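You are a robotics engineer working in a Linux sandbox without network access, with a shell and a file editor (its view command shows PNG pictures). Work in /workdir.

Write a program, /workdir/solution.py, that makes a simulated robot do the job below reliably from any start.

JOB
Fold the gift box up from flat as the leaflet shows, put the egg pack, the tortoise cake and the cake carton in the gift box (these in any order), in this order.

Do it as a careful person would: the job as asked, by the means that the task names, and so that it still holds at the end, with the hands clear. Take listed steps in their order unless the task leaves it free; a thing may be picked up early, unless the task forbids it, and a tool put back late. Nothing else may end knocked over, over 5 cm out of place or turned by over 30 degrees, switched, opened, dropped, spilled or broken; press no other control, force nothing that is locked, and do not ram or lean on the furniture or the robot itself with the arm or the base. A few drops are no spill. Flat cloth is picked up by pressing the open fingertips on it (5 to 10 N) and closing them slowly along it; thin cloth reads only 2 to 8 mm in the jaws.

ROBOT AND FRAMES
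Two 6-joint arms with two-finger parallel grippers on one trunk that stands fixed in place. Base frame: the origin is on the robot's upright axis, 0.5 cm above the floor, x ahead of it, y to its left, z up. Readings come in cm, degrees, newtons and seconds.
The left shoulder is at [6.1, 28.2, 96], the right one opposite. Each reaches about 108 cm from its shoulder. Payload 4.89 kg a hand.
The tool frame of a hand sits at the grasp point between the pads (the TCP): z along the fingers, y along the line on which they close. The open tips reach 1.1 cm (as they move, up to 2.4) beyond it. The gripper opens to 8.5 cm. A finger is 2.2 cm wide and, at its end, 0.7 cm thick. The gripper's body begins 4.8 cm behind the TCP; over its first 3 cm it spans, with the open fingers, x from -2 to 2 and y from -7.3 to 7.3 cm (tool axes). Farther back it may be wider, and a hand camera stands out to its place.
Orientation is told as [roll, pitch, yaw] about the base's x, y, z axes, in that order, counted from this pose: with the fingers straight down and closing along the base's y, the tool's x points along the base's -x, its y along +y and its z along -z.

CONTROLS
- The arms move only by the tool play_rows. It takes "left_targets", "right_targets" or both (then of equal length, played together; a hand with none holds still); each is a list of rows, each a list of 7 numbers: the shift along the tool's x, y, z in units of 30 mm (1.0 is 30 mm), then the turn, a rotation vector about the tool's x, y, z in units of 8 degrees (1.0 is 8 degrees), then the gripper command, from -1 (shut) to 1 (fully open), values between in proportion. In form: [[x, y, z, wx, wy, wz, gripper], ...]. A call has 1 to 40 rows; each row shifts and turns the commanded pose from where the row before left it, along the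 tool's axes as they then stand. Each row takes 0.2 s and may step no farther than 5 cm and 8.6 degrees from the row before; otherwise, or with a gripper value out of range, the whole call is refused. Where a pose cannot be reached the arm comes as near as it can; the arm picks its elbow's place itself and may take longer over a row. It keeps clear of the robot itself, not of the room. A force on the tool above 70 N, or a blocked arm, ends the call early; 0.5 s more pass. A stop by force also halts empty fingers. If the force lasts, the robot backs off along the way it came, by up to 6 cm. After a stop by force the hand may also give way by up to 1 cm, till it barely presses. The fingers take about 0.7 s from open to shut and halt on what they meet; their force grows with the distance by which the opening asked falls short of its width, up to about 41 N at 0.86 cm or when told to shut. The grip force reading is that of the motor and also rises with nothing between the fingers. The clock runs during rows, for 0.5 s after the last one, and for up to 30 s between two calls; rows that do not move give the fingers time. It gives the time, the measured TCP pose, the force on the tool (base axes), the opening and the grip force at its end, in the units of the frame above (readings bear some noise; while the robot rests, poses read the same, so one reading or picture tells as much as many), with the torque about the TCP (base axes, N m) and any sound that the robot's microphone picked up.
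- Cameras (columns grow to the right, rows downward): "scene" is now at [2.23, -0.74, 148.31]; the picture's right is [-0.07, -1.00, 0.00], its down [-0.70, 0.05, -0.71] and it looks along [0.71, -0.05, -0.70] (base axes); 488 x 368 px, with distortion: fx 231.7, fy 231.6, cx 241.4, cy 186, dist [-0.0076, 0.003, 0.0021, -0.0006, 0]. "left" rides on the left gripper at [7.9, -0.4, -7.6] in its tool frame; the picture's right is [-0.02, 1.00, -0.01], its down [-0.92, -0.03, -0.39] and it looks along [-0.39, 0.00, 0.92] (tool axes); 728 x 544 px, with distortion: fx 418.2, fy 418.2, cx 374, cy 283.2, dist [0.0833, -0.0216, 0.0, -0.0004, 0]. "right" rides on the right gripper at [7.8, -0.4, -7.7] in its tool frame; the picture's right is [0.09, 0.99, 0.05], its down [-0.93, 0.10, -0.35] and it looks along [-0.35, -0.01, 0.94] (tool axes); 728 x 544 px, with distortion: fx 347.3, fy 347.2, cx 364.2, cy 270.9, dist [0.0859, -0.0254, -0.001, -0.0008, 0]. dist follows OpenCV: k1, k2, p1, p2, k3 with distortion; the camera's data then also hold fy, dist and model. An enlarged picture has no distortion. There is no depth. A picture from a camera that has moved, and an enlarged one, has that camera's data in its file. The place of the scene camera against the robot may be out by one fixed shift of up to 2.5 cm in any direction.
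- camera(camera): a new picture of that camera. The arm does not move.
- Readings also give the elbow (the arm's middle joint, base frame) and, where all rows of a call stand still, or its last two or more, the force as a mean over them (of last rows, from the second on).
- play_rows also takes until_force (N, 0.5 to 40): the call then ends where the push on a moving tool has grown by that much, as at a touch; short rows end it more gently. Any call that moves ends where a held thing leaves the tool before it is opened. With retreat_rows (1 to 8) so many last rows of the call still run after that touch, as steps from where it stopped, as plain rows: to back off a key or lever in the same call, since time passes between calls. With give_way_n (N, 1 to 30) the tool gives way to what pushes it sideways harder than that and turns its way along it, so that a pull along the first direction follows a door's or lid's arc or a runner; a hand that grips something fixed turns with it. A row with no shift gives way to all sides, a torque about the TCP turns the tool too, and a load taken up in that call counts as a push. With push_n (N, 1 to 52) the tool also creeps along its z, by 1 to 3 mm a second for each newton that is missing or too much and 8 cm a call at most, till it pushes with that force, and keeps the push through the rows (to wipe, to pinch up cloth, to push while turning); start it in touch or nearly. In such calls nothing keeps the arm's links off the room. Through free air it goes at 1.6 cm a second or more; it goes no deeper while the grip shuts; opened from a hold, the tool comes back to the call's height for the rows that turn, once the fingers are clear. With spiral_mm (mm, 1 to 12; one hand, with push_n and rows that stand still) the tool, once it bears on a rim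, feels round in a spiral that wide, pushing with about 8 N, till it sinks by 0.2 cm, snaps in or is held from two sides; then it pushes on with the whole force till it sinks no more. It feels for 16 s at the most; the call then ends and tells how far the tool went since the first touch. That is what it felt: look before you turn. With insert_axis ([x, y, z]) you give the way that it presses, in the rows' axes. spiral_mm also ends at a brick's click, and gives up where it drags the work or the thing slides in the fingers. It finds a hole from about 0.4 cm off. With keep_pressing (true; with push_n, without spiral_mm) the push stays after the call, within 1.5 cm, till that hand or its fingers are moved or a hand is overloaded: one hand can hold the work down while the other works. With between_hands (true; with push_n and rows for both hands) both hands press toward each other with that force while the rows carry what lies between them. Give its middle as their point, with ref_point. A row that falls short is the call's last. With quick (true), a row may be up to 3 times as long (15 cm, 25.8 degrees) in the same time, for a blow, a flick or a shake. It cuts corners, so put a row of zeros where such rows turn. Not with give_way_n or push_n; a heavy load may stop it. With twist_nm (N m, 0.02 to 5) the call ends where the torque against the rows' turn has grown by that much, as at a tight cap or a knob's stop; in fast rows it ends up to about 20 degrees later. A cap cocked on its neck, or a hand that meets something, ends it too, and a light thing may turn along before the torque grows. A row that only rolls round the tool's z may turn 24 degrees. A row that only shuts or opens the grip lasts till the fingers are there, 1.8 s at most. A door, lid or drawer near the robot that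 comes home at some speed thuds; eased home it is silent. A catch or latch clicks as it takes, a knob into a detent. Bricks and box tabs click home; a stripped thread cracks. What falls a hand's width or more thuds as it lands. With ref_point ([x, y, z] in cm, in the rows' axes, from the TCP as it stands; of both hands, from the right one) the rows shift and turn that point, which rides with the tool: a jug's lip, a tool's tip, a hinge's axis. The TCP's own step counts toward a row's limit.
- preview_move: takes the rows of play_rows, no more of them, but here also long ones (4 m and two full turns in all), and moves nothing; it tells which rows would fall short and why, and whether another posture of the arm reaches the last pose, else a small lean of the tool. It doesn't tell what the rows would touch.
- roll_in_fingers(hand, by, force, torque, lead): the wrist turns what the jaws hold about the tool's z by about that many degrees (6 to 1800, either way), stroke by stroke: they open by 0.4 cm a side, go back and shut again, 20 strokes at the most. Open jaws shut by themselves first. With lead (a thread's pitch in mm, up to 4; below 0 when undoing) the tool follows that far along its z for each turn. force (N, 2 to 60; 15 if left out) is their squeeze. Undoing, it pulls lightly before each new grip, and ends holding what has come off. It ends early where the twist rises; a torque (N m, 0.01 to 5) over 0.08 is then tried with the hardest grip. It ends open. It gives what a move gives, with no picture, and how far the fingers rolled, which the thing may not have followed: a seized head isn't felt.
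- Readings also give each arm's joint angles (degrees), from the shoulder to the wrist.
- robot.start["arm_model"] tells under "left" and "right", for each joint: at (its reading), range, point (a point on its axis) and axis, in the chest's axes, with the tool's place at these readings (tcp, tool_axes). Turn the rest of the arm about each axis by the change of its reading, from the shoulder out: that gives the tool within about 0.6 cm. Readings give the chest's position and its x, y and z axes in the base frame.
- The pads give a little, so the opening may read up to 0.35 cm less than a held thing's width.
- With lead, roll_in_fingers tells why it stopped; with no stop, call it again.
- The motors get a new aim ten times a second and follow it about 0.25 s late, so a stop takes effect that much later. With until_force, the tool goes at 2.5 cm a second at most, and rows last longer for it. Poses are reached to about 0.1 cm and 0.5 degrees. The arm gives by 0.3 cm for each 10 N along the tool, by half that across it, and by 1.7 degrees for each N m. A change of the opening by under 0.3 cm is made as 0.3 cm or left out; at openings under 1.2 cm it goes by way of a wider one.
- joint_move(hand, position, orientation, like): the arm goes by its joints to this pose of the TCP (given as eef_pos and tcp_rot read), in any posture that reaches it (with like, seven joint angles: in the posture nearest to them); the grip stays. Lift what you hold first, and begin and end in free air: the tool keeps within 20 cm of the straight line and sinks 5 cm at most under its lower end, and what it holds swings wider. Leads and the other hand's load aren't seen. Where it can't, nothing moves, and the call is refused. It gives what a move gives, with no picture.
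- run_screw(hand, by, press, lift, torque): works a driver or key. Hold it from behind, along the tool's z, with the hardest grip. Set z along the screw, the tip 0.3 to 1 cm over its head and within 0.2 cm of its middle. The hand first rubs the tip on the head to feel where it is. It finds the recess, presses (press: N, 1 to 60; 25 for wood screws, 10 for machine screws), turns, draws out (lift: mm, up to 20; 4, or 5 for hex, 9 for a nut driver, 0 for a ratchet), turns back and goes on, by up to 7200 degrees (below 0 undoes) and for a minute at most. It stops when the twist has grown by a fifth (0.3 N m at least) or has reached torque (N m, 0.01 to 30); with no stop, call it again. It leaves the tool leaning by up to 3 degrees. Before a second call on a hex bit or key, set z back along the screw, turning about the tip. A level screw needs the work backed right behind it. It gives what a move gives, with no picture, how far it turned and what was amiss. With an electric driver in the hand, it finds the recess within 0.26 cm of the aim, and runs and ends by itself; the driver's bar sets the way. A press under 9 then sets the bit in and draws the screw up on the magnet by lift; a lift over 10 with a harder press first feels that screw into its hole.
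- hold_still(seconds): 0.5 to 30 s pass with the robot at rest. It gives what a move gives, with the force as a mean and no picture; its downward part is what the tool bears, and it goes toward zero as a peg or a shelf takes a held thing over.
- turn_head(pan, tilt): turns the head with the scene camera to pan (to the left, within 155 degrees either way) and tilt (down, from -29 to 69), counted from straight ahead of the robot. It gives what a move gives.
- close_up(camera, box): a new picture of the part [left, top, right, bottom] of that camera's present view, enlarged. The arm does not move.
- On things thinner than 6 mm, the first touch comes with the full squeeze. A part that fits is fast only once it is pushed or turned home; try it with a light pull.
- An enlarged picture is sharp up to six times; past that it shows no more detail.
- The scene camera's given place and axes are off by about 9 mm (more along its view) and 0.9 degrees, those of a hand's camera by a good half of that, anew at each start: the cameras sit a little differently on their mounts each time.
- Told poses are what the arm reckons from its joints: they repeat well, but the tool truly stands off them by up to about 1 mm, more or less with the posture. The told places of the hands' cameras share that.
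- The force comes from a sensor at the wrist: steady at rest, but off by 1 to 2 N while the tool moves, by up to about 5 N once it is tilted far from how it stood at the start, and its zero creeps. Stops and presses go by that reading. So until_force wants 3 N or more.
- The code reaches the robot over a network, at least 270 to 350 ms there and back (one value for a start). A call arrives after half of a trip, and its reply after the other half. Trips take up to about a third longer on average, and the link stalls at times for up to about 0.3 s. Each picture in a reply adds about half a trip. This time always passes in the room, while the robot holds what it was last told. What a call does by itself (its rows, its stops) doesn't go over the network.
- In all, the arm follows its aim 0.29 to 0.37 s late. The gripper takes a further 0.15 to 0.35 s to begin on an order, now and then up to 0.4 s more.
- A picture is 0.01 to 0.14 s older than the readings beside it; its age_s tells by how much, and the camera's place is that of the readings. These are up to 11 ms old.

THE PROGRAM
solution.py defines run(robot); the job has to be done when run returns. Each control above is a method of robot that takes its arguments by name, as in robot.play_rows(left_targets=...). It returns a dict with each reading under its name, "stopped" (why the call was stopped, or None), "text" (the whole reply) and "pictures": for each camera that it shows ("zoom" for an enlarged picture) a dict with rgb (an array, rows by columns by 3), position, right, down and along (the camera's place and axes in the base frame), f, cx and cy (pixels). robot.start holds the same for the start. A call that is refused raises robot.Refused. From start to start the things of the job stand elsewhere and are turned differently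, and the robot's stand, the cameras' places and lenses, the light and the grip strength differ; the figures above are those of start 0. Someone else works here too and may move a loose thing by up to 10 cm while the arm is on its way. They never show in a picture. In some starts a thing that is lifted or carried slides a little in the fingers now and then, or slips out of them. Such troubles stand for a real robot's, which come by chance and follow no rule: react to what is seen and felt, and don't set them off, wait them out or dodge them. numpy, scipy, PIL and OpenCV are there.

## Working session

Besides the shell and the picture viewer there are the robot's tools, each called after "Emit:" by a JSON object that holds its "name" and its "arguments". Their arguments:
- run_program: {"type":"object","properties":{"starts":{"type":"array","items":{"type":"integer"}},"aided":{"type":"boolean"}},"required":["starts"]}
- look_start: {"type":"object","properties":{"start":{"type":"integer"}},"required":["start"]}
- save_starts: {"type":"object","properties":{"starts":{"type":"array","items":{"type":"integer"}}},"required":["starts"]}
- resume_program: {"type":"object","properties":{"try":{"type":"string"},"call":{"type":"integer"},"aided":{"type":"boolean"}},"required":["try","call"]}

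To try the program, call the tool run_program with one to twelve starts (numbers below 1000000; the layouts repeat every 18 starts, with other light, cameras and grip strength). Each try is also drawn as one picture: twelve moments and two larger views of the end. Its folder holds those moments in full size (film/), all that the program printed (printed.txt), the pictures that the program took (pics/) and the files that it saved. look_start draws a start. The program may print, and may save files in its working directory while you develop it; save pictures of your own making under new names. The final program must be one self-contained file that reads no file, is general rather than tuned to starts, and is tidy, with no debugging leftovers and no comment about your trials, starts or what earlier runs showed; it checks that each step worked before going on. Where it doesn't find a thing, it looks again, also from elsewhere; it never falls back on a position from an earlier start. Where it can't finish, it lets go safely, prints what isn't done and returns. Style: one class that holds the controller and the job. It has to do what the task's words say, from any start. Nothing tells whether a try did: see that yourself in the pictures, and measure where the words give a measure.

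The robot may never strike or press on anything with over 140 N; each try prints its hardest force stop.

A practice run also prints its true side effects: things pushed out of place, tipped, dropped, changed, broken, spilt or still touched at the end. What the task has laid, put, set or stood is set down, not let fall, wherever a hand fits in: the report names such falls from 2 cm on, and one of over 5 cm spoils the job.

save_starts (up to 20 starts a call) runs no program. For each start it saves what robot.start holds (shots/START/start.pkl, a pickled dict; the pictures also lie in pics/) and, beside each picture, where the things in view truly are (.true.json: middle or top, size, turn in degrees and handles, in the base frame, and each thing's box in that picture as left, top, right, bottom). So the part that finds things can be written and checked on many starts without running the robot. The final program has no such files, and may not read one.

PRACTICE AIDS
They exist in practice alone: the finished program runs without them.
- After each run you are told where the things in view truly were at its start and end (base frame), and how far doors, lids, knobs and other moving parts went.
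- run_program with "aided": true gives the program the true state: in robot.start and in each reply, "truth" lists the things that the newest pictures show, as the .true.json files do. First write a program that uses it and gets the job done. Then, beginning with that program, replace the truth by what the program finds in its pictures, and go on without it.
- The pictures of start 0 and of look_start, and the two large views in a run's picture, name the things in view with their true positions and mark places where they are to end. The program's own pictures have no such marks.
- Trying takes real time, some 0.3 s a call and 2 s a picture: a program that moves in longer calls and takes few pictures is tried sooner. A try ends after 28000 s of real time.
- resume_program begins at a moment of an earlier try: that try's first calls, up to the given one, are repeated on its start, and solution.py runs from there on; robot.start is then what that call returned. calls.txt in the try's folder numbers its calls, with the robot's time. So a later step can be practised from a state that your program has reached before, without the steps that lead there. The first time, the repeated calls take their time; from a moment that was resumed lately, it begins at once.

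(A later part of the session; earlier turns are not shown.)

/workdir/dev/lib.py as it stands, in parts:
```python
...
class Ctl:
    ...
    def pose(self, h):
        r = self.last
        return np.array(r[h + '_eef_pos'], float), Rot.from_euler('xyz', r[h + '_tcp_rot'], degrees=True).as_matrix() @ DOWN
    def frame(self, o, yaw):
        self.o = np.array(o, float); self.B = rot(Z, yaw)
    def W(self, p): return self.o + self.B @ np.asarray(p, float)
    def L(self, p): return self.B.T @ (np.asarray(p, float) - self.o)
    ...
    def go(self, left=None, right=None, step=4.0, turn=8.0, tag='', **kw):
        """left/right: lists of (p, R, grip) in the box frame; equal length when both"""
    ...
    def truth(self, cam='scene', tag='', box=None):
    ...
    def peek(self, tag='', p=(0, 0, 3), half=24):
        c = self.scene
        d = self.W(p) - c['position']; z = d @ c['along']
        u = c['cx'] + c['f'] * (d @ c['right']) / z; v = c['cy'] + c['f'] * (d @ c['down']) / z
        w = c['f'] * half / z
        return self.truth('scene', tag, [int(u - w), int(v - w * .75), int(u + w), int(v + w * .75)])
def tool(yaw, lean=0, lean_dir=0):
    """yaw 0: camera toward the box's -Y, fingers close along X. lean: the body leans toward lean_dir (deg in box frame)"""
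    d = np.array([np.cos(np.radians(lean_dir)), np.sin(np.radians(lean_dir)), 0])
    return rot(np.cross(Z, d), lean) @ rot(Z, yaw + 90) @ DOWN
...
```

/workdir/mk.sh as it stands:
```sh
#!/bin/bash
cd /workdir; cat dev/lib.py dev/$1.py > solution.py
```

Emit:
{"name": "run_program", "arguments": {"starts": [17], "aided": true}}

```text
start 17: the program ran to its end; ended at 37 s after 24 calls; force stops 0; side effects: the hand isn't clear of month box; picture: runs/003_start17/film.png
truly, at the start (base frame, cm): gift box middle [59.8, -19.8, 74.4], turned -83.0 degrees; egg pack middle [66.4, 16.6, 77.4], turned -122.0 degrees; gift box inside top [60.2, -19.8, 74.5], turned -83.0 degrees; tortoise cake middle [56.6, 16.1, 76.0], turned 60.0 degrees; cake carton middle [47.8, 18.0, 76.8], turned -171.0 degrees; sweets tray middle [57.0, 17.0, 75.0], turned -100.0 degrees; gift box front wall middle [51.0, -21.0, 74.4], turned to 0.0 degrees (shut 90.0, open 0.0); gift box right front ear middle [52.7, -33.0, 74.4], turned to 0.0 degrees (shut 90.0, open 0.0); gift box right outer wall middle [61.4, -31.9, 74.4], turned to 0.0 degrees (shut 90.0, open 0.0); gift box right wall top middle [61.8, -34.7, 74.4], turned to 0.0 degrees (shut 90.0, open 0.0); gift box right inner wall middle [62.1, -37.5, 74.4], turned to 0.0 degrees (shut 90.0, open 0.0); gift box left front ear middle [49.6, -8.9, 74.4], turned to 0.0 degrees (shut 90.0, open 0.0); gift box left inner wall middle [57.5, -2.1, 74.4], turned to 0.0 degrees (shut 90.0, open 0.0); gift box left outer wall middle [58.3, -7.7, 74.4], turned to 0.0 degrees (shut 90.0, open 0.0); gift box back wall middle [68.7, -18.7, 74.4], turned to 0.0 degrees (shut 90.0, open 0.0); gift box right back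 ear middle [70.1, -30.7, 74.4], turned to 0.0 degrees (shut 90.0, open 0.0)
truly, at the end (base frame, cm): gift box middle [59.8, -19.8, 74.4], turned -83.0 degrees; egg pack middle [66.4, 16.6, 77.4], turned -122.0 degrees; gift box inside top [60.2, -19.8, 74.5], turned -83.0 degrees; tortoise cake middle [56.6, 16.1, 76.0], turned 60.0 degrees; cake carton middle [47.8, 18.0, 76.8], turned -171.0 degrees; gift box back wall middle [68.7, -18.7, 74.4], turned to 0.0 degrees (shut 90.0, open 0.0); gift box front wall middle [51.0, -21.0, 74.4], turned to 0.0 degrees (shut 90.0, open 0.0); gift box left outer wall middle [58.3, -7.7, 74.4], turned to -0.0 degrees (shut 90.0, open 0.0); gift box right outer wall middle [61.4, -31.9, 74.4], turned to -0.0 degrees (shut 90.0, open 0.0); gift box left back ear middle [67.0, -6.6, 74.4], turned to 0.0 degrees (shut 90.0, open 0.0); gift box left front ear middle [49.6, -8.9, 74.4], turned to -0.0 degrees (shut 90.0, open 0.0); gift box left wall top middle [57.9, -4.9, 74.4], turned to -0.0 degrees (shut 90.0, open 0.0); gift box right back ear middle [70.1, -30.7, 74.4], turned to 0.0 degrees (shut 90.0, open 0.0); gift box right front ear middle [52.7, -33.0, 74.4], turned to 0.0 degrees (shut 90.0, open 0.0); gift box right wall top middle [61.8, -34.7, 74.4], turned to -0.0 degrees (shut 90.0, open 0.0); gift box left inner wall middle [57.6, -2.1, 74.4], turned to 0.0 degrees (shut 90.0, open 0.0)
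truly, parts that move: gift box front wall turns from 90 (shut) to 0 (open) degrees: 0 at the start, 0 to 0 on the way, 0 at the end; gift box right front ear turns from 90 (shut) to 0 (open) degrees: 0 at the start, 0 to 0 on the way, 0 at the end; gift box right outer wall turns from 90 (shut) to 0 (open) degrees: 0 at the start, 0 to 0 on the way, -0 at the end; gift box right wall top turns from 90 (shut) to 0 (open) degrees: 0 at the start, 0 to 0 on the way, -0 at the end; gift box right inner wall turns from 90 (shut) to 0 (open) degrees: 0 at the start, 0 to 0 on the way, 0 at the end; gift box left front ear turns from 90 (shut) to 0 (open) degrees: 0 at the start, 0 to 0 on the way, -0 at the end; gift box left inner wall turns from 90 (shut) to 0 (open) degrees: 0 at the start, 0 to 0 on the way, 0 at the end; gift box left outer wall turns from 90 (shut) to 0 (open) degrees: 0 at the start, 0 to 0 on the way, -0 at the end
, -0.1, 7.0]
right_contact_force: [-0.1, 0.4, 0.0]
right_mean force: [-0.29, 0.21, 0.16]
right_moment: [-0.06, -0.01, 0.0]
right_grip_width: 0.0
right_grasp_force: 19.2
right_joint angles: [9.8, 20.5, 0.0, 132.4, 153.0, 90.0, 2.8]
right_elbow: [20.6, -38.79, 135.82]
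right joints allow a turn about the tool's z of: [170.0, -170.0]
chest position: [0.01, -0.01, 96.0]
chest axes: [[1.0, 0.0, 0.0], [0.0, 1.0, 0.0], [0.0, 0.0, 1.0]]
head pan, tilt: [-6.8, 52.6]
[above] t=16.8 stop=None | l p=[-41.48   1.94  31.47] F=[-0.43 -0.25 -0.3 ] w=8.52 | r p=[-0.05  0.06  3.98] F=[-0.16 -0.48 -0.3 ] w=0.0
[touch card] t=19.6 stop=stopped in row 10 (right hand): the force on the tool changed by as much as was asked; the commanded pose now lies on the row's line, as far along as the tool got | l p=[-41.48   1.94  31.47] F=[-0.48  0.16 -0.4 ] w=8.52 | r p=[-0.07  0.04  2.6 ] F=[-0.24 -0.27  0.8 ] w=0.0
[still] t=21.4 stop=None | l p=[-41.47   1.94  31.47] F=[-0.41 -0.05 -0.3 ] w=8.52 | r p=[-0.06  0.05  2.6 ] F=[ 0.27 -0.24  0.2 ] w=0.0
[dz 0.1] t=22.9 stop=None | l p=[-41.47   1.93  31.47] F=[-0.71 -0.01 -0.2 ] w=8.52 | r p=[-0.06  0.05  2.6 ] F=[ 0.01 -0.71  2.6 ] w=0.0
[dz 0.2] t=24.5 stop=None | l p=[-41.49   1.92  31.47] F=[-0.61 -0.03 -0.2 ] w=8.52 | r p=[-0.06  0.05  2.59] F=[ 0.06 -1.12  5.2 ] w=0.0
[dz 0.3] t=26.1 stop=None | l p=[-41.49   1.92  31.48] F=[-0.51 -0.04 -0.2 ] w=8.52 | r p=[-0.06  0.05  2.58] F=[ 0.57 -1.88  7.7 ] w=0.0
[dz 0.3] t=27.7 stop=None | l p=[-41.49   1.92  31.48] F=[-0.51 -0.04 -0.2 ] w=8.52 | r p=[-0.06  0.05  2.58] F=[ 0.11 -1.53  7.6 ] w=0.0
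[dz 0.1] t=29.2 stop=None | l p=[-41.48   1.93  31.47] F=[-0.51 -0.04 -0.2 ] w=8.52 | r p=[-0.06  0.06  2.59] F=[ 0.31 -0.74  2.9 ] w=0.0
[dz 0] t=31.0 stop=None | l p=[-41.47   1.93  31.47] F=[-0.48  0.16 -0.4 ] w=8.52 | r p=[-0.06  0.05  2.6 ] F=[ 0.1  -0.01  0.3 ] w=0.0
[dz -0.1] t=32.6 stop=None | l p=[-41.47   1.93  31.47] F=[-0.62 -0.13 -0.2 ] w=8.52 | r p=[-0.05  0.05  2.72] F=[ 0.25 -0.43 -0.1 ] w=0.0
[dz -0.2] t=34.2 stop=None | l p=[-41.47   1.94  31.47] F=[-0.68  0.18 -0.4 ] w=8.52 | r p=[-0.06  0.06  2.82] F=[-0.21 -0.07 -0.1 ] w=0.0
[dz -0.5] t=35.8 stop=None | l p=[-41.47   1.93  31.47] F=[-0.48  0.16 -0.2 ] w=8.52 | r p=[-0.06  0.05  3.11] F=[-0.06 -0.5  -0.2 ] w=0.0
   <> box=[0.  0.  0.1] yaw=-83.0 tilt=0 BW=0 FW=0 LOW=-0 ROW=-0 LBE=0 LFE=-0 LWT=-0 RBE=0 RFE=0 RWT=-0 LIW=0 
   <> box=[0.  0.  0.1] yaw=-83.0 tilt=0 BW=0 FW=0 LOW=-0 ROW=-0 LBE=0 LFE=-0 LWT=-0 RBE=0 RFE=0 RWT=-0 LIW=0
```

```bash
cd /workdir; head -c 3500 runs/003_start17/printed.txt; ls runs/003_start17/pics
```

```text
[top] t=2.0 stop=None | l p=[-41.49   1.9   31.5 ] F=[-0.04  0.51 -0.1 ] w=8.52 | r p=[-0.01  7.76 21.99] F=[ 0.53 -0.57 -0.1 ] w=8.52
1.5775485038757324 dict_keys(['stopped', 'text', 't', 'left_eef_pos', 'left_tcp_rot', 'left_contact_force', 'left_moment', 'left_grip_width', 'left_grasp_force', 'left_joint angles', 'left_elbow', 'right_eef_pos', 'right_tcp_rot', 'right_contact_force', 'right_moment', 'right_grip_width', 'right_grasp_force', 'right_joint angles', 'right_elbow', "right joints allow a turn about the tool's z of", 'chest position', 'chest axes', 'head pan, tilt', 'truth', 'pictures']) dict_keys([])
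t: 2.0
left_eef_pos: [56.63, 21.61, 105.8]
left_tcp_rot: [0.0, -0.1, 0.0]
left_contact_force: [0.5, 0.1, -0.1]
left_moment: [-0.01, 0.08, 0.0]
left_grip_width: 8.52
left_grasp_force: 0.0
left_joint angles: [7.7, 6.2, 0.0, 95.9, 102.2, 90.0, 7.7]
left_elbow: [10.5, 40.7, 138.19]
right_eef_pos: [67.5, -18.84, 96.29]
right_tcp_rot: [-0.1, 22.0, 6.9]
right_contact_force: [-0.5, -0.6, -0.1]
right_moment: [0.1, -0.06, -0.04]
right_grip_width: 8.52
right_grasp_force: 0.1
right_joint angles: [8.6, 37.0, 0.0, 63.9, 79.0, 89.4, 1.6]
right_elbow: [31.2, -37.5, 129.91]
right joints allow a turn about the tool's z of: [170.0, -170.0]
chest position: [-0.01, -0.01, 96.0]
chest axes: [[1.0, 0.0001, 0.0003], [-0.0001, 1.0, 0.0], [-0.0003, 0.0, 1.0]]
head pan, tilt: [-6.8, 52.6]
   <> box=[0.  0.  0.1] yaw=-83.0 tilt=0 BW=0 RBE=0 LBE=0 ROW=0 LOW=0 FW=0 RWT=0 LWT=0 RIW=0 LIW=0 
   <> box=[0.  0.  0.1] yaw=-83.0 tilt=0 BW=0 RBE=0 LBE=0 ROW=0 LOW=0 FW=0 RWT=0 LWT=0 RIW=0 LIW=0 
[leaflet] t=5.8 stop=None | l p=[-41.47   1.95  31.46] F=[-0.37  0.25 -0.6 ] w=8.52 | r p=[ 0.04  4.97 30.02] F=[-1.61 -0.   -0.4 ] w=8.52
   <> box=[0.  0.  0.1] yaw=-83.0 tilt=0 BW=0 RBE=0 LBE=0 ROW=0 LOW=0 FW=0 RWT=0 LWT=0 RFE=0 
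   <> box=[0.  0.  0.1] yaw=-83.0 tilt=0 BW=0 RBE=0 LBE=0 ROW=0 LOW=0 FW=0 RWT=0 LWT=0 RFE=0 
   <> box=[0.  0.  0.1] yaw=-83.0 tilt=0 BW=0 RBE=0 LBE=0 ROW=0 LOW=0 FW=0 RWT=0 LWT=0 RFE=0 
[above] t=10.3 stop=None | l p=[-41.48   1.92  31.48] F=[-0.17  0.22 -0.3 ] w=8.52 | r p=[ -0.02 -14.1    3.94] F=[-0.09 -0.69  0.3 ] w=0.0
[touch table] t=13.2 stop=stopped in row 10 (right hand): the force on the tool changed by as much as was asked; the commanded pose now lies on the row's line, as far along as the tool got | l p=[-41.47   1.94  31.47] F=[-0.42  0.66 -0.5 ] w=8.52 | r p=[  0.01 -14.08   2.41] F=[-0.27 -0.57  0.3 ] w=0.0
t: 13.2
left_eef_pos: [56.67, 21.6, 105.77]
left_tcp_rot: [0.0, 0.0, 0.0]
left_contact_force: [0.6, 0.5, -0.5]
left_moment: [-0.06, 0.08, 0.0]
left_grip_width: 8.52
left_grasp_force: 0.1
left_joint angles: [7.7, 6.3, 0.0, 95.9, 102.2, 90.0, 7.7]
left_elbow: [10.5, 40.7, 138.19]
right_eef_pos: [45.83, -21.53, 76.71]
right_tcp_rot: [0.0, 0.0, 7.0]
right_contact_force: [-0.6, 0.2, 0.3]
right_moment: [0.01, -0.08, 0.0]
right_grip_width: 0.0
right_grasp_force: 19.6
right_joint angles: [9.8, 20.5, 0.0, 132.4, 152.9, 90.0, 2.8]
right_elbow: [20.6, -38.79, 135.82]
right joints allow a turn about the tool's z of: [170.0, -170.0]
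chest position: [0.01, -0.01, 96.0]
chest axes: [[1.0, 0.0, 0.0], [0.0, 1.0, 0.0], [0.0, 0.0, 1.0]]
head pan, tilt: [-6.8, 52.6]
stopped in row 10 (right hand): the force on the tool changed by as much as was asked; the commanded pose now lies on the row's line, as far along as the tool got
[still] t=14.8 stop=None | l p=[-41.47   1.94  31.47] F=[-0.53  0.57 -0.5 ] w=8.52 | r p=[  0.02 -14.07   2.41] F=[-0.41 -000_left.json
000_left.png
000_right.json
000_right.png
000_scene.json
000_scene.png
002_right.json
002_right.png
003_zoom.json
003_zoom.png
006_right.json
006_right.png
007_zoom.json
007_zoom.png
008_zoom.json
008_zoom.png
028_right.json
028_right.png
029_zoom.json
029_zoom.png
```

View /workdir/runs/003_start17/pics/001_right.png

```text
The path /workdir/runs/003_start17/pics/001_right.png does not exist. Please provide a valid path.
```

View /workdir/runs/003_start17/pics/003_right.png

```text
The path /workdir/runs/003_start17/pics/003_right.png does not exist. Please provide a valid path.
```

View /workdir/runs/003_start17/pics/002_right.png

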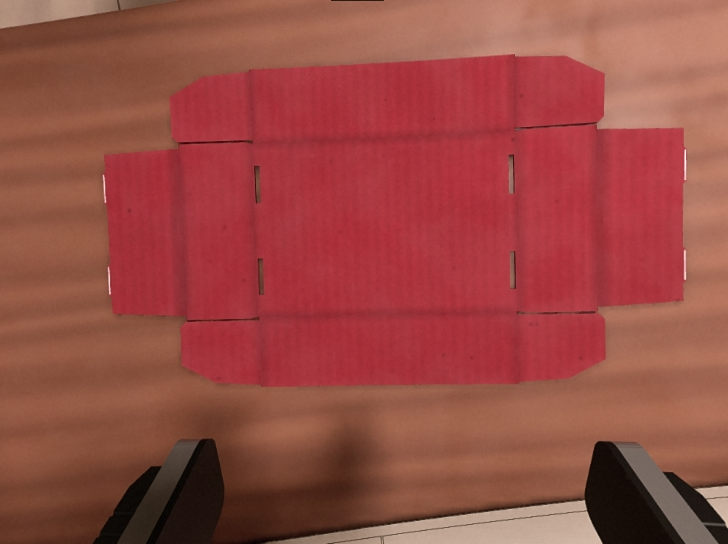

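View /workdir/runs/003_start17/pics/006_right.png

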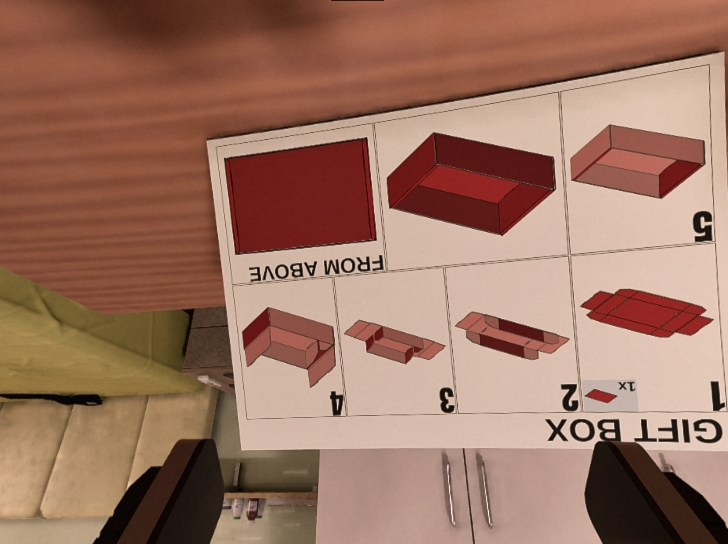

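View /workdir/runs/003_start17/pics/028_right.png

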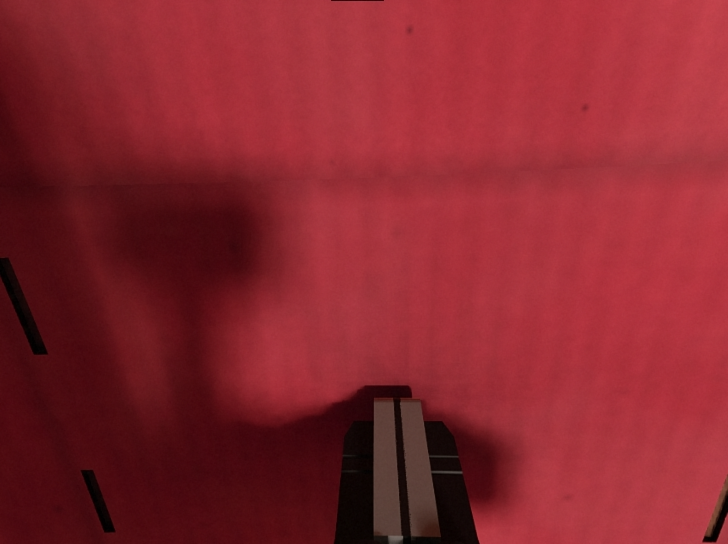

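View /workdir/runs/003_start17/pics/029_zoom.png

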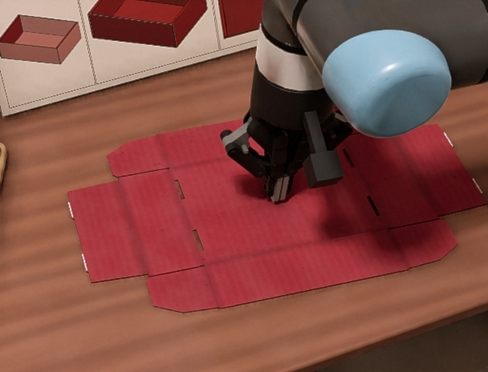

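View /workdir/runs/003_start17/pics/003_zoom.png

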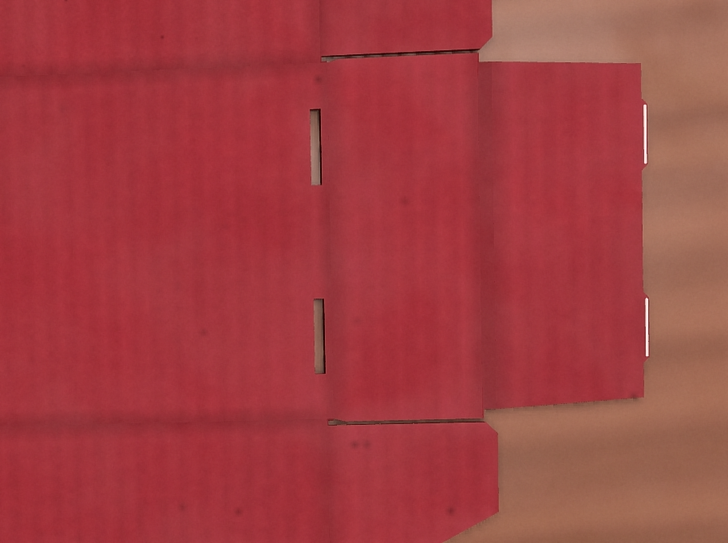

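```bash
cd /workdir; cat > dev/vis.py <<'EOF'
import numpy as np, cv2, json
from scipy.spatial.transform import Rotation as Rot
def load(path):
    c=json.load(open(path.replace('.png','.json'))); c['rgb']=cv2.imread(path)[:,:,::-1].copy()
    for k in ('position','right','down','along'): c[k]=np.array(c[k])
    return c
def project(c,P):
    d=P-c['position']; z=d@c['along']; x=d@c['right']/z; y=d@c['down']/z
    k1,k2,p1,p2,k3=c.get('dist',[0]*5); r2=x*x+y*y; s=1+r2*(k1+r2*(k2+r2*k3))
    xd=x*s+2*p1*x*y+p2*(r2+2*x*x); yd=y*s+p1*(r2+2*y*y)+2*p2*x*y
    return np.stack([c['cx']+c['f']*xd,c['cy']+c.get('fy',c['f'])*yd],-1)
def ortho(c,o,yaw,z,hx,hy,s):
    B=Rot.from_euler('z',yaw,degrees=True).as_matrix()
    xs,ys=np.meshgrid(np.arange(-hx*s,hx*s+1)/s,-np.arange(-hy*s,hy*s+1)/s)
    P=np.stack([xs,ys,np.full_like(xs,z)],-1)@B.T+o
    uv=project(c,P).astype(np.float32)
    return cv2.remap(c['rgb'],uv[...,0],uv[...,1],cv2.INTER_CUBIC)
EOF
python3 - <<'EOF'
import sys; sys.path.insert(0,'dev')
from vis import *
c=load('runs/003_start17/pics/002_right.png')
s=32
im=ortho(c,np.array([59.8,-19.8,74.3]),-82.8,0.18,23,14,s)[:,:,::-1].copy()
for x in range(-22,23):
    cv2.line(im,((x+23)*s,0),((x+23)*s,12 if x%5 else 30),(0,255,255),1)
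cv2.imwrite('pics/o.png',im)
# mean pivots over the starts
import json,collections
acc=collections.defaultdict(list)
for st in range(18):
    th={}
    for cn in ['scene','left','right']:
        for t in json.load(open(f'shots/{st}/pics/000_{cn}.true.json'))['things']: th[t['name']]=t
    b=th['gift box']; B=Rot.from_euler('z',b['yaw'],degrees=True).as_matrix()
    for n,t in th.items():
        if 'pivot' in t and 'gift' in n:
            k=n.replace('left ','').replace('right ','').replace('front ','').replace('back ','')
            acc[k].append(np.abs(np.r_[(B.T@(np.array(t['pivot'])-b['centre']))[:2],(B.T@(np.array(t['centre'])-b['centre']))[:2],(B.T@(np.array(t.get('handles',[b['centre']])[0])-b['centre']))[:2]]))
for k,v in acc.items(): print(k,np.round(np.mean(v,0),2),np.round(np.std(v,0),2),len(v))
EOF
```

```text
gift box wall [0.04 6.36 0.04 8.96 0.   0.  ] [0.03 0.04 0.04 0.04 0.   0.  ] 31
gift box ear [ 9.35  9.01 12.15  8.81 14.49  8.41] [0.06 0.07 0.06 0.08 0.06 0.09] 48
gift box outer wall [ 9.59  0.06 12.21  0.07  0.    0.  ] [0.04 0.04 0.03 0.04 0.   0.  ] 30
gift box wall top [14.79  0.07 15.04  0.08  0.    0.  ] [0.04 0.05 0.04 0.05 0.   0.  ] 23
gift box inner wall [15.25  0.07 17.82  0.08 19.6   0.09] [0.05 0.05 0.03 0.05 0.04 0.06] 21
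```

View /workdir/pics/o.png

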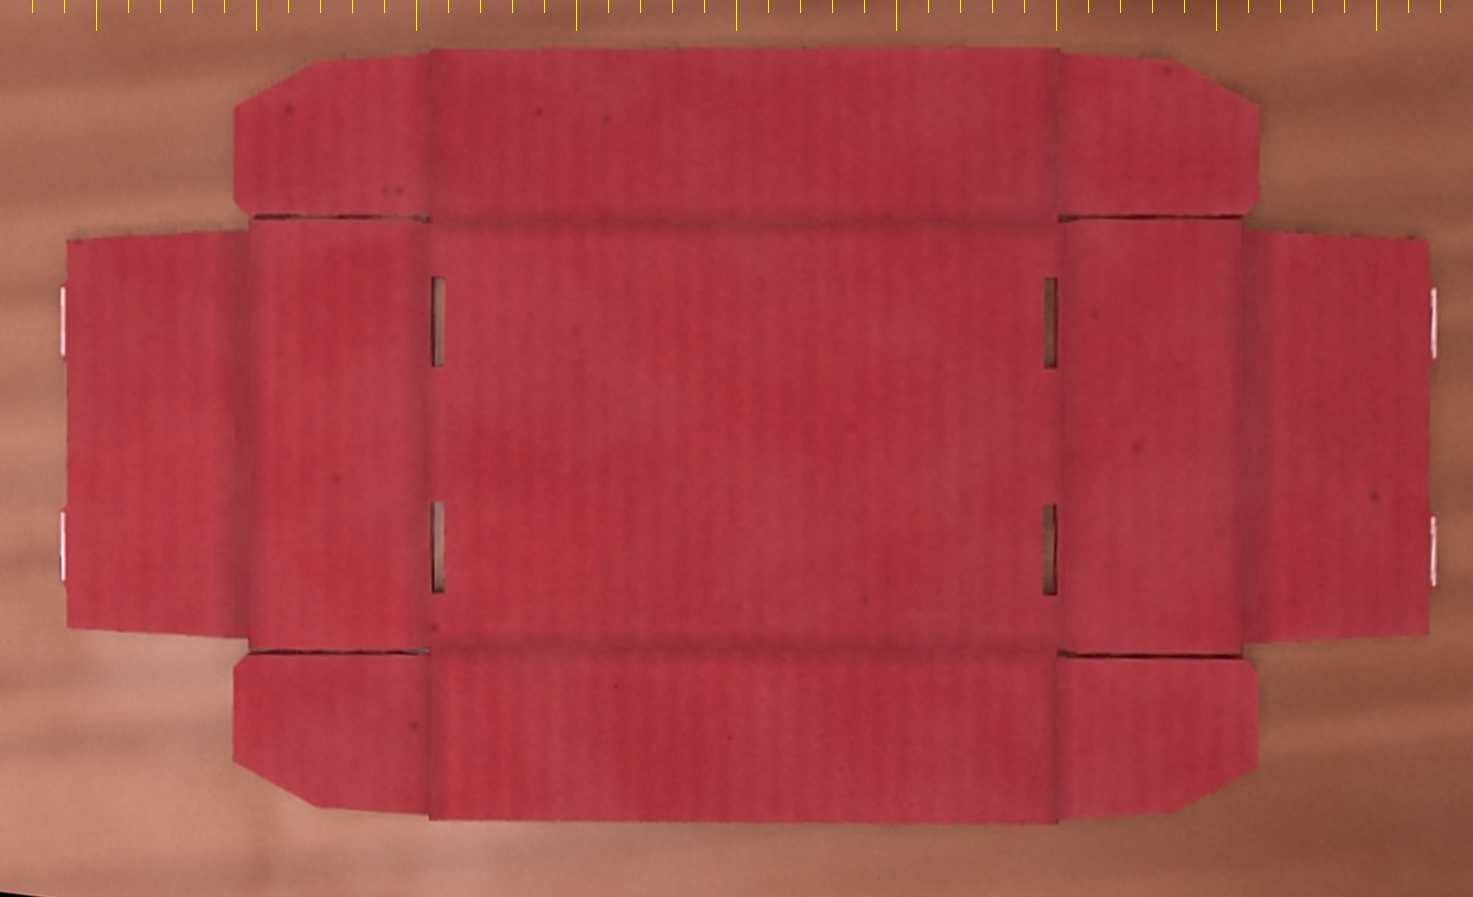

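```bash
cd /workdir; cat > dev/e2.py <<'EOF'
TIP = 2.41
def tip(p, R, g=0, ext=TIP):
    return (np.asarray(p, float) - R[:, 2] * ext, R, g)
def run(robot):
    c = Ctl(robot); c.scene = robot.start['pictures']['scene']
    c.frame([59.8, -19.8, 74.3], -82.8)
    RL = tool(0, 25, 180); RR = tool(90)
    c.go(left=[tip((-6, 1, 12), RL), tip((-6, 1, 1.0), RL)], right=[tip((6, -13.2, 12), RR), tip((6, -13.2, 0.6), RR)], tag='above')
    c.go(left=[tip((-6, 1, 0), RL)], step=0.2, until_force=4, tag='touch card')
    p = c.L(c.cmd['left'][0]); c.go(left=[(p - Z * 0.4, None, None)], tag='press')
    c.go(right=[tip((6, -13.2, -0.5), RR)], step=0.2, until_force=4, tag='touch table')
    p = c.L(c.cmd['right'][0]); z = p[2] + 0.04
    c.go(right=[((6, -13.2, z), RR, 0)], tag='hover')
    c.go(right=[((6, -11.5, z), RR, 0)], step=0.1, until_force=3, tag='edge')
    c.peek('edge', half=20)
    p = c.L(c.cmd['right'][0])
    r = 5.2; pre = 0.12
    def arc(a): return (p + np.array([0, r - (r - pre) * np.cos(np.radians(a)), (r - pre) * np.sin(np.radians(a))]), None, None)
    for a in (0, 3, 6, 10, 15, 20, 30, 40):
        c.go(right=[arc(a)] * 3, tag=f'arc {a}')
        if a in (6, 20, 40): c.peek(a, half=20)
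EOF
./mk.sh e2
```

```text
(no output)
```

Emit:
{"name": "run_program", "arguments": {"starts": [17], "aided": true}}

```text
start 17: the program ran to its end; ended at 29 s after 18 calls; force stops 0; side effects: month box is still touched; picture: runs/004_start17/film.png
truly, at the start (base frame, cm): gift box middle [59.8, -19.8, 74.4], turned -83.0 degrees; egg pack middle [66.4, 16.6, 77.4], turned -122.0 degrees; gift box inside top [60.2, -19.8, 74.5], turned -83.0 degrees; tortoise cake middle [56.6, 16.1, 76.0], turned 60.0 degrees; cake carton middle [47.8, 18.0, 76.8], turned -171.0 degrees; sweets tray middle [57.0, 17.0, 75.0], turned -100.0 degrees; gift box front wall middle [51.0, -21.0, 74.4], turned to 0.0 degrees (shut 90.0, open 0.0); gift box right front ear middle [52.7, -33.0, 74.4], turned to 0.0 degrees (shut 90.0, open 0.0); gift box right outer wall middle [61.4, -31.9, 74.4], turned to 0.0 degrees (shut 90.0, open 0.0); gift box right wall top middle [61.8, -34.7, 74.4], turned to 0.0 degrees (shut 90.0, open 0.0); gift box right inner wall middle [62.1, -37.5, 74.4], turned to 0.0 degrees (shut 90.0, open 0.0); gift box left front ear middle [49.6, -8.9, 74.4], turned to 0.0 degrees (shut 90.0, open 0.0); gift box left inner wall middle [57.5, -2.1, 74.4], turned to 0.0 degrees (shut 90.0, open 0.0); gift box left outer wall middle [58.3, -7.7, 74.4], turned to 0.0 degrees (shut 90.0, open 0.0); gift box back wall middle [68.7, -18.7, 74.4], turned to 0.0 degrees (shut 90.0, open 0.0); gift box right back ear middle [70.1, -30.7, 74.4], turned to 0.0 degrees (shut 90.0, open 0.0)
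truly, at the end (base frame, cm): gift box middle [59.9, -19.8, 74.4], turned -83.0 degrees; egg pack middle [66.4, 16.6, 77.4], turned -122.0 degrees; gift box inside top [60.3, -19.8, 74.5], turned -83.0 degrees; tortoise cake middle [56.6, 16.1, 76.0], turned 60.0 degrees; cake carton middle [47.8, 18.0, 76.8], turned -171.0 degrees; gift box left outer wall middle [58.3, -7.7, 74.4], turned to 0.0 degrees (shut 90.0, open 0.0); gift box front wall middle [51.1, -21.0, 74.4], turned to -0.0 degrees (shut 90.0, open 0.0); gift box left wall top middle [58.0, -4.9, 74.4], turned to -0.0 degrees (shut 90.0, open 0.0); gift box right front ear middle [52.8, -33.0, 74.4], turned to 0.0 degrees (shut 90.0, open 0.0); gift box left back ear middle [67.1, -6.6, 74.4], turned to 0.0 degrees (shut 90.0, open 0.0); gift box back wall middle [68.8, -18.7, 74.4], turned to 0.0 degrees (shut 90.0, open 0.0); gift box left inner wall middle [57.6, -2.2, 74.4], turned to -0.0 degrees (shut 90.0, open 0.0); gift box left front ear middle [49.6, -8.9, 74.4], turned to 0.0 degrees (shut 90.0, open 0.0); gift box right outer wall middle [61.5, -31.9, 74.4], turned to 0.0 degrees (shut 90.0, open 0.0); gift box right wall top middle [61.9, -34.7, 74.4], turned to -0.0 degrees (shut 90.0, open 0.0); gift box right inner wall middle [62.3, -37.5, 74.4], turned to -0.0 degrees (shut 90.0, open 0.0)
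truly, parts that move: gift box front wall turns from 90 (shut) to 0 (open) degrees: 0 at the start, 0 to 0 on the way, -0 at the end; gift box right front ear turns from 90 (shut) to 0 (open) degrees: 0 at the start, 0 to 0 on the way, 0 at the end; gift box right outer wall turns from 90 (shut) to 0 (open) degrees: 0 at the start, 0 to 0 on the way, 0 at the end; gift box right wall top turns from 90 (shut) to 0 (open) degrees: 0 at the start, 0 to 0 on the way, -0 at the end; gift box right inner wall turns from 90 (shut) to 0 (open) degrees: 0 at the start, 0 to 0 on the way, -0 at the end; gift box left front ear turns from 90 (shut) to 0 (open) degrees: 0 at the start, 0 to 0 on the way, 0 at the end; gift box left inner wall turns from 90 (shut) to 0 (open) degrees: 0 at the start, 0 to 0 on the way, -0 at the end; gift box left outer wall turns from 90 (shut) to 0 (open) degrees: 0 at the start, 0 to 0 on the way, 0 at the end
=[-1.54  0.6   1.4 ] w=0.0 | r p=[  6.04 -13.24   3.02] F=[-0.62 -0.12  0.1 ] w=0.0
[press] t=7.3 stop=None | l p=[-7.01  1.04  2.48] F=[-2.26 -1.13  7.1 ] w=0.0 | r p=[  6.04 -13.25   3.02] F=[-0.15 -0.38  0.2 ] w=0.0
[touch table] t=9.2 stop=stopped in row 5 (right hand): the force on the tool changed by as much as was asked; the commanded pose now lies on the row's line, as far along as the tool got | l p=[-7.01  1.06  2.54] F=[-1.2   0.86  1.5 ] w=0.0 | r p=[  6.02 -13.28   2.43] F=[-0.09  0.11  0.  ] w=0.0
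[hover] t=10.6 stop=None | l p=[-7.01  1.05  2.54] F=[-0.93  0.62  1.8 ] w=0.0 | r p=[  6.03 -13.16   2.42] F=[-0.55 -0.33 -0.2 ] w=0.0
[edge] t=14.2 stop=stopped in row 14 (right hand): the force on the tool changed by as much as was asked; the commanded pose now lies on the row's line, as far along as the tool got | l p=[-7.04  1.03  2.55] F=[-0.68  0.19  0.5 ] w=0.0 | r p=[  6.01 -11.97   2.54] F=[ 0.1  -0.01  1.  ] w=0.0
   <edge> box=[0.  0.  0.1] yaw=-83.0 tilt=0 LOW=0 FW=-0 RFE=0 LWT=-0 LBE=0 BW=0 LIW=-0 LFE=0 ROW=0 RWT=-0 RIW=-0 
[arc 0] t=16.4 stop=None | l p=[-7.02  1.05  2.56] F=[-1.04  0.53  0.3 ] w=0.0 | r p=[  6.02 -11.93   2.51] F=[-0.29 -1.48  2.4 ] w=0.0
[arc 3] t=18.0 stop=None | l p=[-7.02  1.05  2.56] F=[-0.71  0.79  0.  ] w=0.0 | r p=[  6.04 -11.84   2.71] F=[ 0.2  -0.03 -0.7 ] w=0.0
[arc 6] t=19.6 stop=None | l p=[-7.02  1.05  2.56] F=[-0.66  0.39  0.2 ] w=0.0 | r p=[  6.04 -11.83   3.02] F=[-0.11 -0.09 -0.2 ] w=0.0
   <6> box=[0.01 0.1  0.1 ] yaw=-83.0 tilt=0 LOW=0 FW=-0 RFE=0 LWT=-0 LBE=0 BW=0 LIW=-0 LFE=0 ROW=0 RWT=-0 RIW=-0 
[arc 10] t=21.8 stop=None | l p=[-7.02  1.05  2.56] F=[-0.63  0.58  0.3 ] w=0.0 | r p=[  6.05 -11.84   3.34] F=[-0.3   0.04 -0.6 ] w=0.0
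[arc 15] t=23.4 stop=None | l p=[-7.02  1.05  2.56] F=[-0.56  0.37  0.3 ] w=0.0 | r p=[  6.06 -11.75   3.75] F=[-0.35 -0.36 -0.2 ] w=0.0
[arc 20] t=24.9 stop=None | l p=[-7.02  1.05  2.56] F=[-0.66  0.39  0.5 ] w=0.0 | r p=[  5.99 -11.6    4.17] F=[-0.24 -0.27 -0.6 ] w=0.0
   <20> box=[0.01 0.1  0.1 ] yaw=-83.0 tilt=0 LOW=0 FW=0 RFE=0 LWT=-0 LBE=0 BW=0 LIW=-0 LFE=0 ROW=0 RWT=-0 RIW=-0 
[arc 30] t=27.1 stop=None | l p=[-7.02  1.05  2.56] F=[-0.74  0.5   0.4 ] w=0.0 | r p=[  5.99 -11.15   5.  ] F=[ 0.14 -0.52 -0.1 ] w=0.0
[arc 40] t=28.6 stop=None | l p=[-7.02  1.05  2.56] F=[-0.62  0.68  0.3 ] w=0.0 | r p=[  5.99 -10.73   5.73] F=[ 0.2  -0.03 -0.3 ] w=0.0
   <40> box=[0.01 0.1  0.1 ] yaw=-83.0 tilt=0 LOW=0 FW=-0 LWT=-0 RFE=0 LBE=0 BW=0 LIW=-0 LFE=0 ROW=0 RWT=-0 RIW=-0
```

```bash
cd /workdir; cat >> dev/lib.py <<'EOF'
TIP = 2.41
def tip(p, R, g=0, ext=TIP):
    return (np.asarray(p, float) - R[:, 2] * ext, R, g)
def aim(c, cam, p, half, tag=''):
    """enlarged picture of a hand camera round a box-frame point"""
    s = c.robot.start['pictures'][cam] if cam in c.robot.start['pictures'] else c.cams[cam]
    if not hasattr(c, 'mount'): c.mount = {}
    if cam not in c.mount:
        r = c.robot.camera(camera=cam); s = r['pictures'][cam]; P, R = c.pose(cam)
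        c.mount[cam] = (R.T @ (s['position'] - P), R.T @ np.array([s['right'], s['down'], s['along']]).T, s['f'], s['cx'], s['cy'])
    o, A, f, cx, cy = c.mount[cam]; P, R = c.pose(cam)
    d = (R @ A).T @ (c.W(p) - P - R @ o)
    u, v = cx + f * d[0] / d[2], cy + f * d[1] / d[2]; w = f * half / d[2]
    return c.truth(cam, tag, [int(max(u - w, 0)), int(max(v - w * .75, 0)), int(min(u + w, 728)), int(min(v + w * .75, 544))])
EOF
sed -i "/s = c.robot.start\['pictures'\]\[cam\] if/d" dev/lib.py
cat > dev/e3.py <<'EOF'
def run(robot):
    c = Ctl(robot); c.scene = robot.start['pictures']['scene']
    c.frame([59.8, -19.8, 74.3], -82.8)
    RL = tool(-90, 65, 180)
    c.go(left=[((-18, 0, 20), RL, 8.5)], right=[((-5, 0, 18), tool(90), 8.5)], tag='look')
    c.truth('left')
    aim(c, 'left', (-5, 0, 22), 11)
    aim(c, 'left', (-5, 4.5, 18), 4)
    c.go(right=[(None, None, 4)]*3)
    aim(c, 'left', (-5, 0, 22), 11)
    c.go(right=[(None, None, 0)]*3)
    aim(c, 'left', (-5, 0, 22), 11)
    aim(c, 'left', (-5, 0, 17), 4)
    c.go(right=[(None, tool(0), 0)]*2)
    aim(c, 'left', (-5, 0, 22), 11)
    aim(c, 'left', (-5, 0, 17), 4)
EOF
./mk.sh e3
cat > grid.py <<'EOF'
import sys,glob,cv2,numpy as np,os
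# grid.py run cols width [names...]
run=sorted(glob.glob(f'/workdir/runs/{sys.argv[1]}*'))[-1]; cols=int(sys.argv[2]); w=int(sys.argv[3])
pats=sys.argv[4:] or ['pics/*']
fs=[f for p in pats for f in sorted(glob.glob(f'{run}/{p}*')) if f.endswith('.png') and '000_' not in os.path.basename(f)]
ims=[]
for f in fs:
    im=cv2.imread(f); s=min(w/im.shape[1],w*0.75/im.shape[0]); im=cv2.resize(im,None,fx=s,fy=s,interpolation=cv2.INTER_AREA)
    o=np.zeros((int(w*0.75)+1,w+1,3),np.uint8); o[:im.shape[0],:im.shape[1]]=im[:o.shape[0],:o.shape[1]]
    cv2.putText(o,os.path.basename(f)[:-4],(3,14),0,0.5,(0,255,255),1); ims.append(o)
while len(ims)%cols: ims.append(ims[0]*0)
cv2.imwrite('/workdir/pics/g.png',np.vstack([np.hstack(ims[i:i+cols]) for i in range(0,len(ims),cols)]))
print(run,len(fs))
EOF
```

```text
(no output)
```

Emit:
{"name": "run_program", "arguments": {"starts": [17], "aided": true}}

```text
start 17: the program ran to its end; ended at 17 s after 13 calls; force stops 0; side effects: none; picture: runs/005_start17/film.png
truly, at the start (base frame, cm): gift box middle [59.8, -19.8, 74.4], turned -83.0 degrees; egg pack middle [66.4, 16.6, 77.4], turned -122.0 degrees; gift box inside top [60.2, -19.8, 74.5], turned -83.0 degrees; tortoise cake middle [56.6, 16.1, 76.0], turned 60.0 degrees; cake carton middle [47.8, 18.0, 76.8], turned -171.0 degrees; sweets tray middle [57.0, 17.0, 75.0], turned -100.0 degrees; gift box front wall middle [51.0, -21.0, 74.4], turned to 0.0 degrees (shut 90.0, open 0.0); gift box right front ear middle [52.7, -33.0, 74.4], turned to 0.0 degrees (shut 90.0, open 0.0); gift box right outer wall middle [61.4, -31.9, 74.4], turned to 0.0 degrees (shut 90.0, open 0.0); gift box right wall top middle [61.8, -34.7, 74.4], turned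 to 0.0 degrees (shut 90.0, open 0.0); gift box right inner wall middle [62.1, -37.5, 74.4], turned to 0.0 degrees (shut 90.0, open 0.0); gift box left front ear middle [49.6, -8.9, 74.4], turned to 0.0 degrees (shut 90.0, open 0.0); gift box left inner wall middle [57.5, -2.1, 74.4], turned to 0.0 degrees (shut 90.0, open 0.0); gift box left outer wall middle [58.3, -7.7, 74.4], turned to 0.0 degrees (shut 90.0, open 0.0); gift box back wall middle [68.7, -18.7, 74.4], turned to 0.0 degrees (shut 90.0, open 0.0); gift box right back ear middle [70.1, -30.7, 74.4], turned to 0.0 degrees (shut 90.0, open 0.0)
truly, at the end (base frame, cm): gift box middle [59.8, -19.8, 74.4], turned -83.0 degrees; egg pack middle [66.4, 16.6, 77.4], turned -122.0 degrees; gift box inside top [60.2, -19.8, 74.5], turned -83.0 degrees; tortoise cake middle [56.6, 16.1, 76.0], turned 60.0 degrees; cake carton middle [47.8, 18.0, 76.8], turned -171.0 degrees; gift box left outer wall middle [58.3, -7.7, 74.4], turned to 0.0 degrees (shut 90.0, open 0.0); gift box left inner wall middle [57.5, -2.1, 74.4], turned to 0.0 degrees (shut 90.0, open 0.0); gift box left wall top middle [57.9, -4.9, 74.4], turned to 0.0 degrees (shut 90.0, open 0.0); gift box front wall middle [51.0, -21.0, 74.4], turned to 0.0 degrees (shut 90.0, open 0.0); gift box back wall middle [68.7, -18.7, 74.4], turned to 0.0 degrees (shut 90.0, open 0.0); gift box left front ear middle [49.6, -8.9, 74.4], turned to 0.0 degrees (shut 90.0, open 0.0); gift box left back ear middle [67.0, -6.6, 74.4], turned to 0.0 degrees (shut 90.0, open 0.0); gift box right outer wall middle [61.4, -31.9, 74.4], turned to 0.0 degrees (shut 90.0, open 0.0); gift box right front ear middle [52.7, -33.0, 74.4], turned to 0.0 degrees (shut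 90.0, open 0.0); gift box right back ear middle [70.1, -30.7, 74.4], turned to 0.0 degrees (shut 90.0, open 0.0); gift box right wall top middle [61.8, -34.7, 74.4], turned to 0.0 degrees (shut 90.0, open 0.0)
truly, parts that move: gift box front wall turns from 90 (shut) to 0 (open) degrees: 0 at the start, 0 to 0 on the way, 0 at the end; gift box right front ear turns from 90 (shut) to 0 (open) degrees: 0 at the start, 0 to 0 on the way, 0 at the end; gift box right outer wall turns from 90 (shut) to 0 (open) degrees: 0 at the start, 0 to 0 on the way, 0 at the end; gift box right wall top turns from 90 (shut) to 0 (open) degrees: 0 at the start, 0 to 0 on the way, 0 at the end; gift box right inner wall turns from 90 (shut) to 0 (open) degrees: 0 at the start, 0 to 0 on the way, 0 at the end; gift box left front ear turns from 90 (shut) to 0 (open) degrees: 0 at the start, 0 to 0 on the way, 0 at the end; gift box left inner wall turns from 90 (shut) to 0 (open) degrees: 0 at the start, 0 to 0 on the way, 0 at the end; gift box left outer wall turns from 90 (shut) to 0 (open) degrees: 0 at the start, 0 to 0 on the way, 0 at the end
[look] t=3.4 stop=None | l p=[-17.99  -0.06  20.06] F=[-2.18  0.28 -0.3 ] w=8.52 | r p=[-5.05 -0.03 18.02] F=[-0.2  -0.78  0.6 ] w=8.52
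   <> box=[0.  0.  0.1] yaw=-83.0 tilt=0 LOW=0 LIW=0 LWT=0 FW=0 BW=0 LFE=0 LBE=0 ROW=0 RFE=0 RBE=0 RWT=0 
   <> box=[0.  0.  0.1] yaw=-83.0 tilt=0 LOW=0 LIW=0 LWT=0 FW=0 BW=0 LFE=0 LBE=0 ROW=0 RFE=0 RBE=0 RWT=0 
   <> box=[0.  0.  0.1] yaw=-83.0 tilt=0 LOW=0 LIW=0 LWT=0 FW=0 BW=0 LFE=0 LBE=0 ROW=0 RFE=0 RBE=0 RWT=0 
[] t=8.2 stop=None | l p=[-17.97  -0.01  20.01] F=[-2.75  0.55 -0.9 ] w=8.52 | r p=[-5.03 -0.01 18.01] F=[ 0.3  -0.04 -0.1 ] w=3.96
   <> box=[0.  0.  0.1] yaw=-83.0 tilt=0 LOW=0 LIW=0 LWT=0 FW=0 BW=0 LFE=0 LBE=0 ROW=0 RFE=0 RBE=0 RWT=0 
[] t=10.9 stop=None | l p=[-17.97  -0.01  20.01] F=[-2.65  0.54 -1.  ] w=8.52 | r p=[-5.03 -0.01 18.01] F=[ 0.3  -0.04 -0.1 ] w=0.0
   <> box=[0.  0.  0.1] yaw=-83.0 tilt=0 LOW=0 LIW=0 LWT=0 FW=0 BW=0 LFE=0 LBE=0 ROW=0 RFE=0 RBE=0 RWT=0 
   <> box=[0.  0.  0.1] yaw=-83.0 tilt=0 LOW=0 LIW=0 LWT=0 FW=0 BW=0 LFE=0 LBE=0 ROW=0 RFE=0 RBE=0 RWT=0 
[] t=15.7 stop=None | l p=[-17.97  -0.01  20.01] F=[-2.85  0.56 -0.9 ] w=8.52 | r p=[-5.03 -0.02 18.  ] F=[-0.05 -0.4   0.  ] w=0.0
   <> box=[0.  0.  0.1] yaw=-83.0 tilt=0 LOW=0 LIW=0 LWT=0 FW=0 BW=0 LFE=0 LBE=0 ROW=0 RFE=0 RBE=0 RWT=0 
   <> box=[0.  0.  0.1] yaw=-83.0 tilt=0 LOW=0 LIW=0 LWT=0 FW=0 BW=0 LFE=0 LBE=0 ROW=0 RFE=0 RBE=0 RWT=0
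```

```bash
cd /workdir; python3 grid.py 0 3 560
```

```text
/workdir/runs/005_start17 9
```

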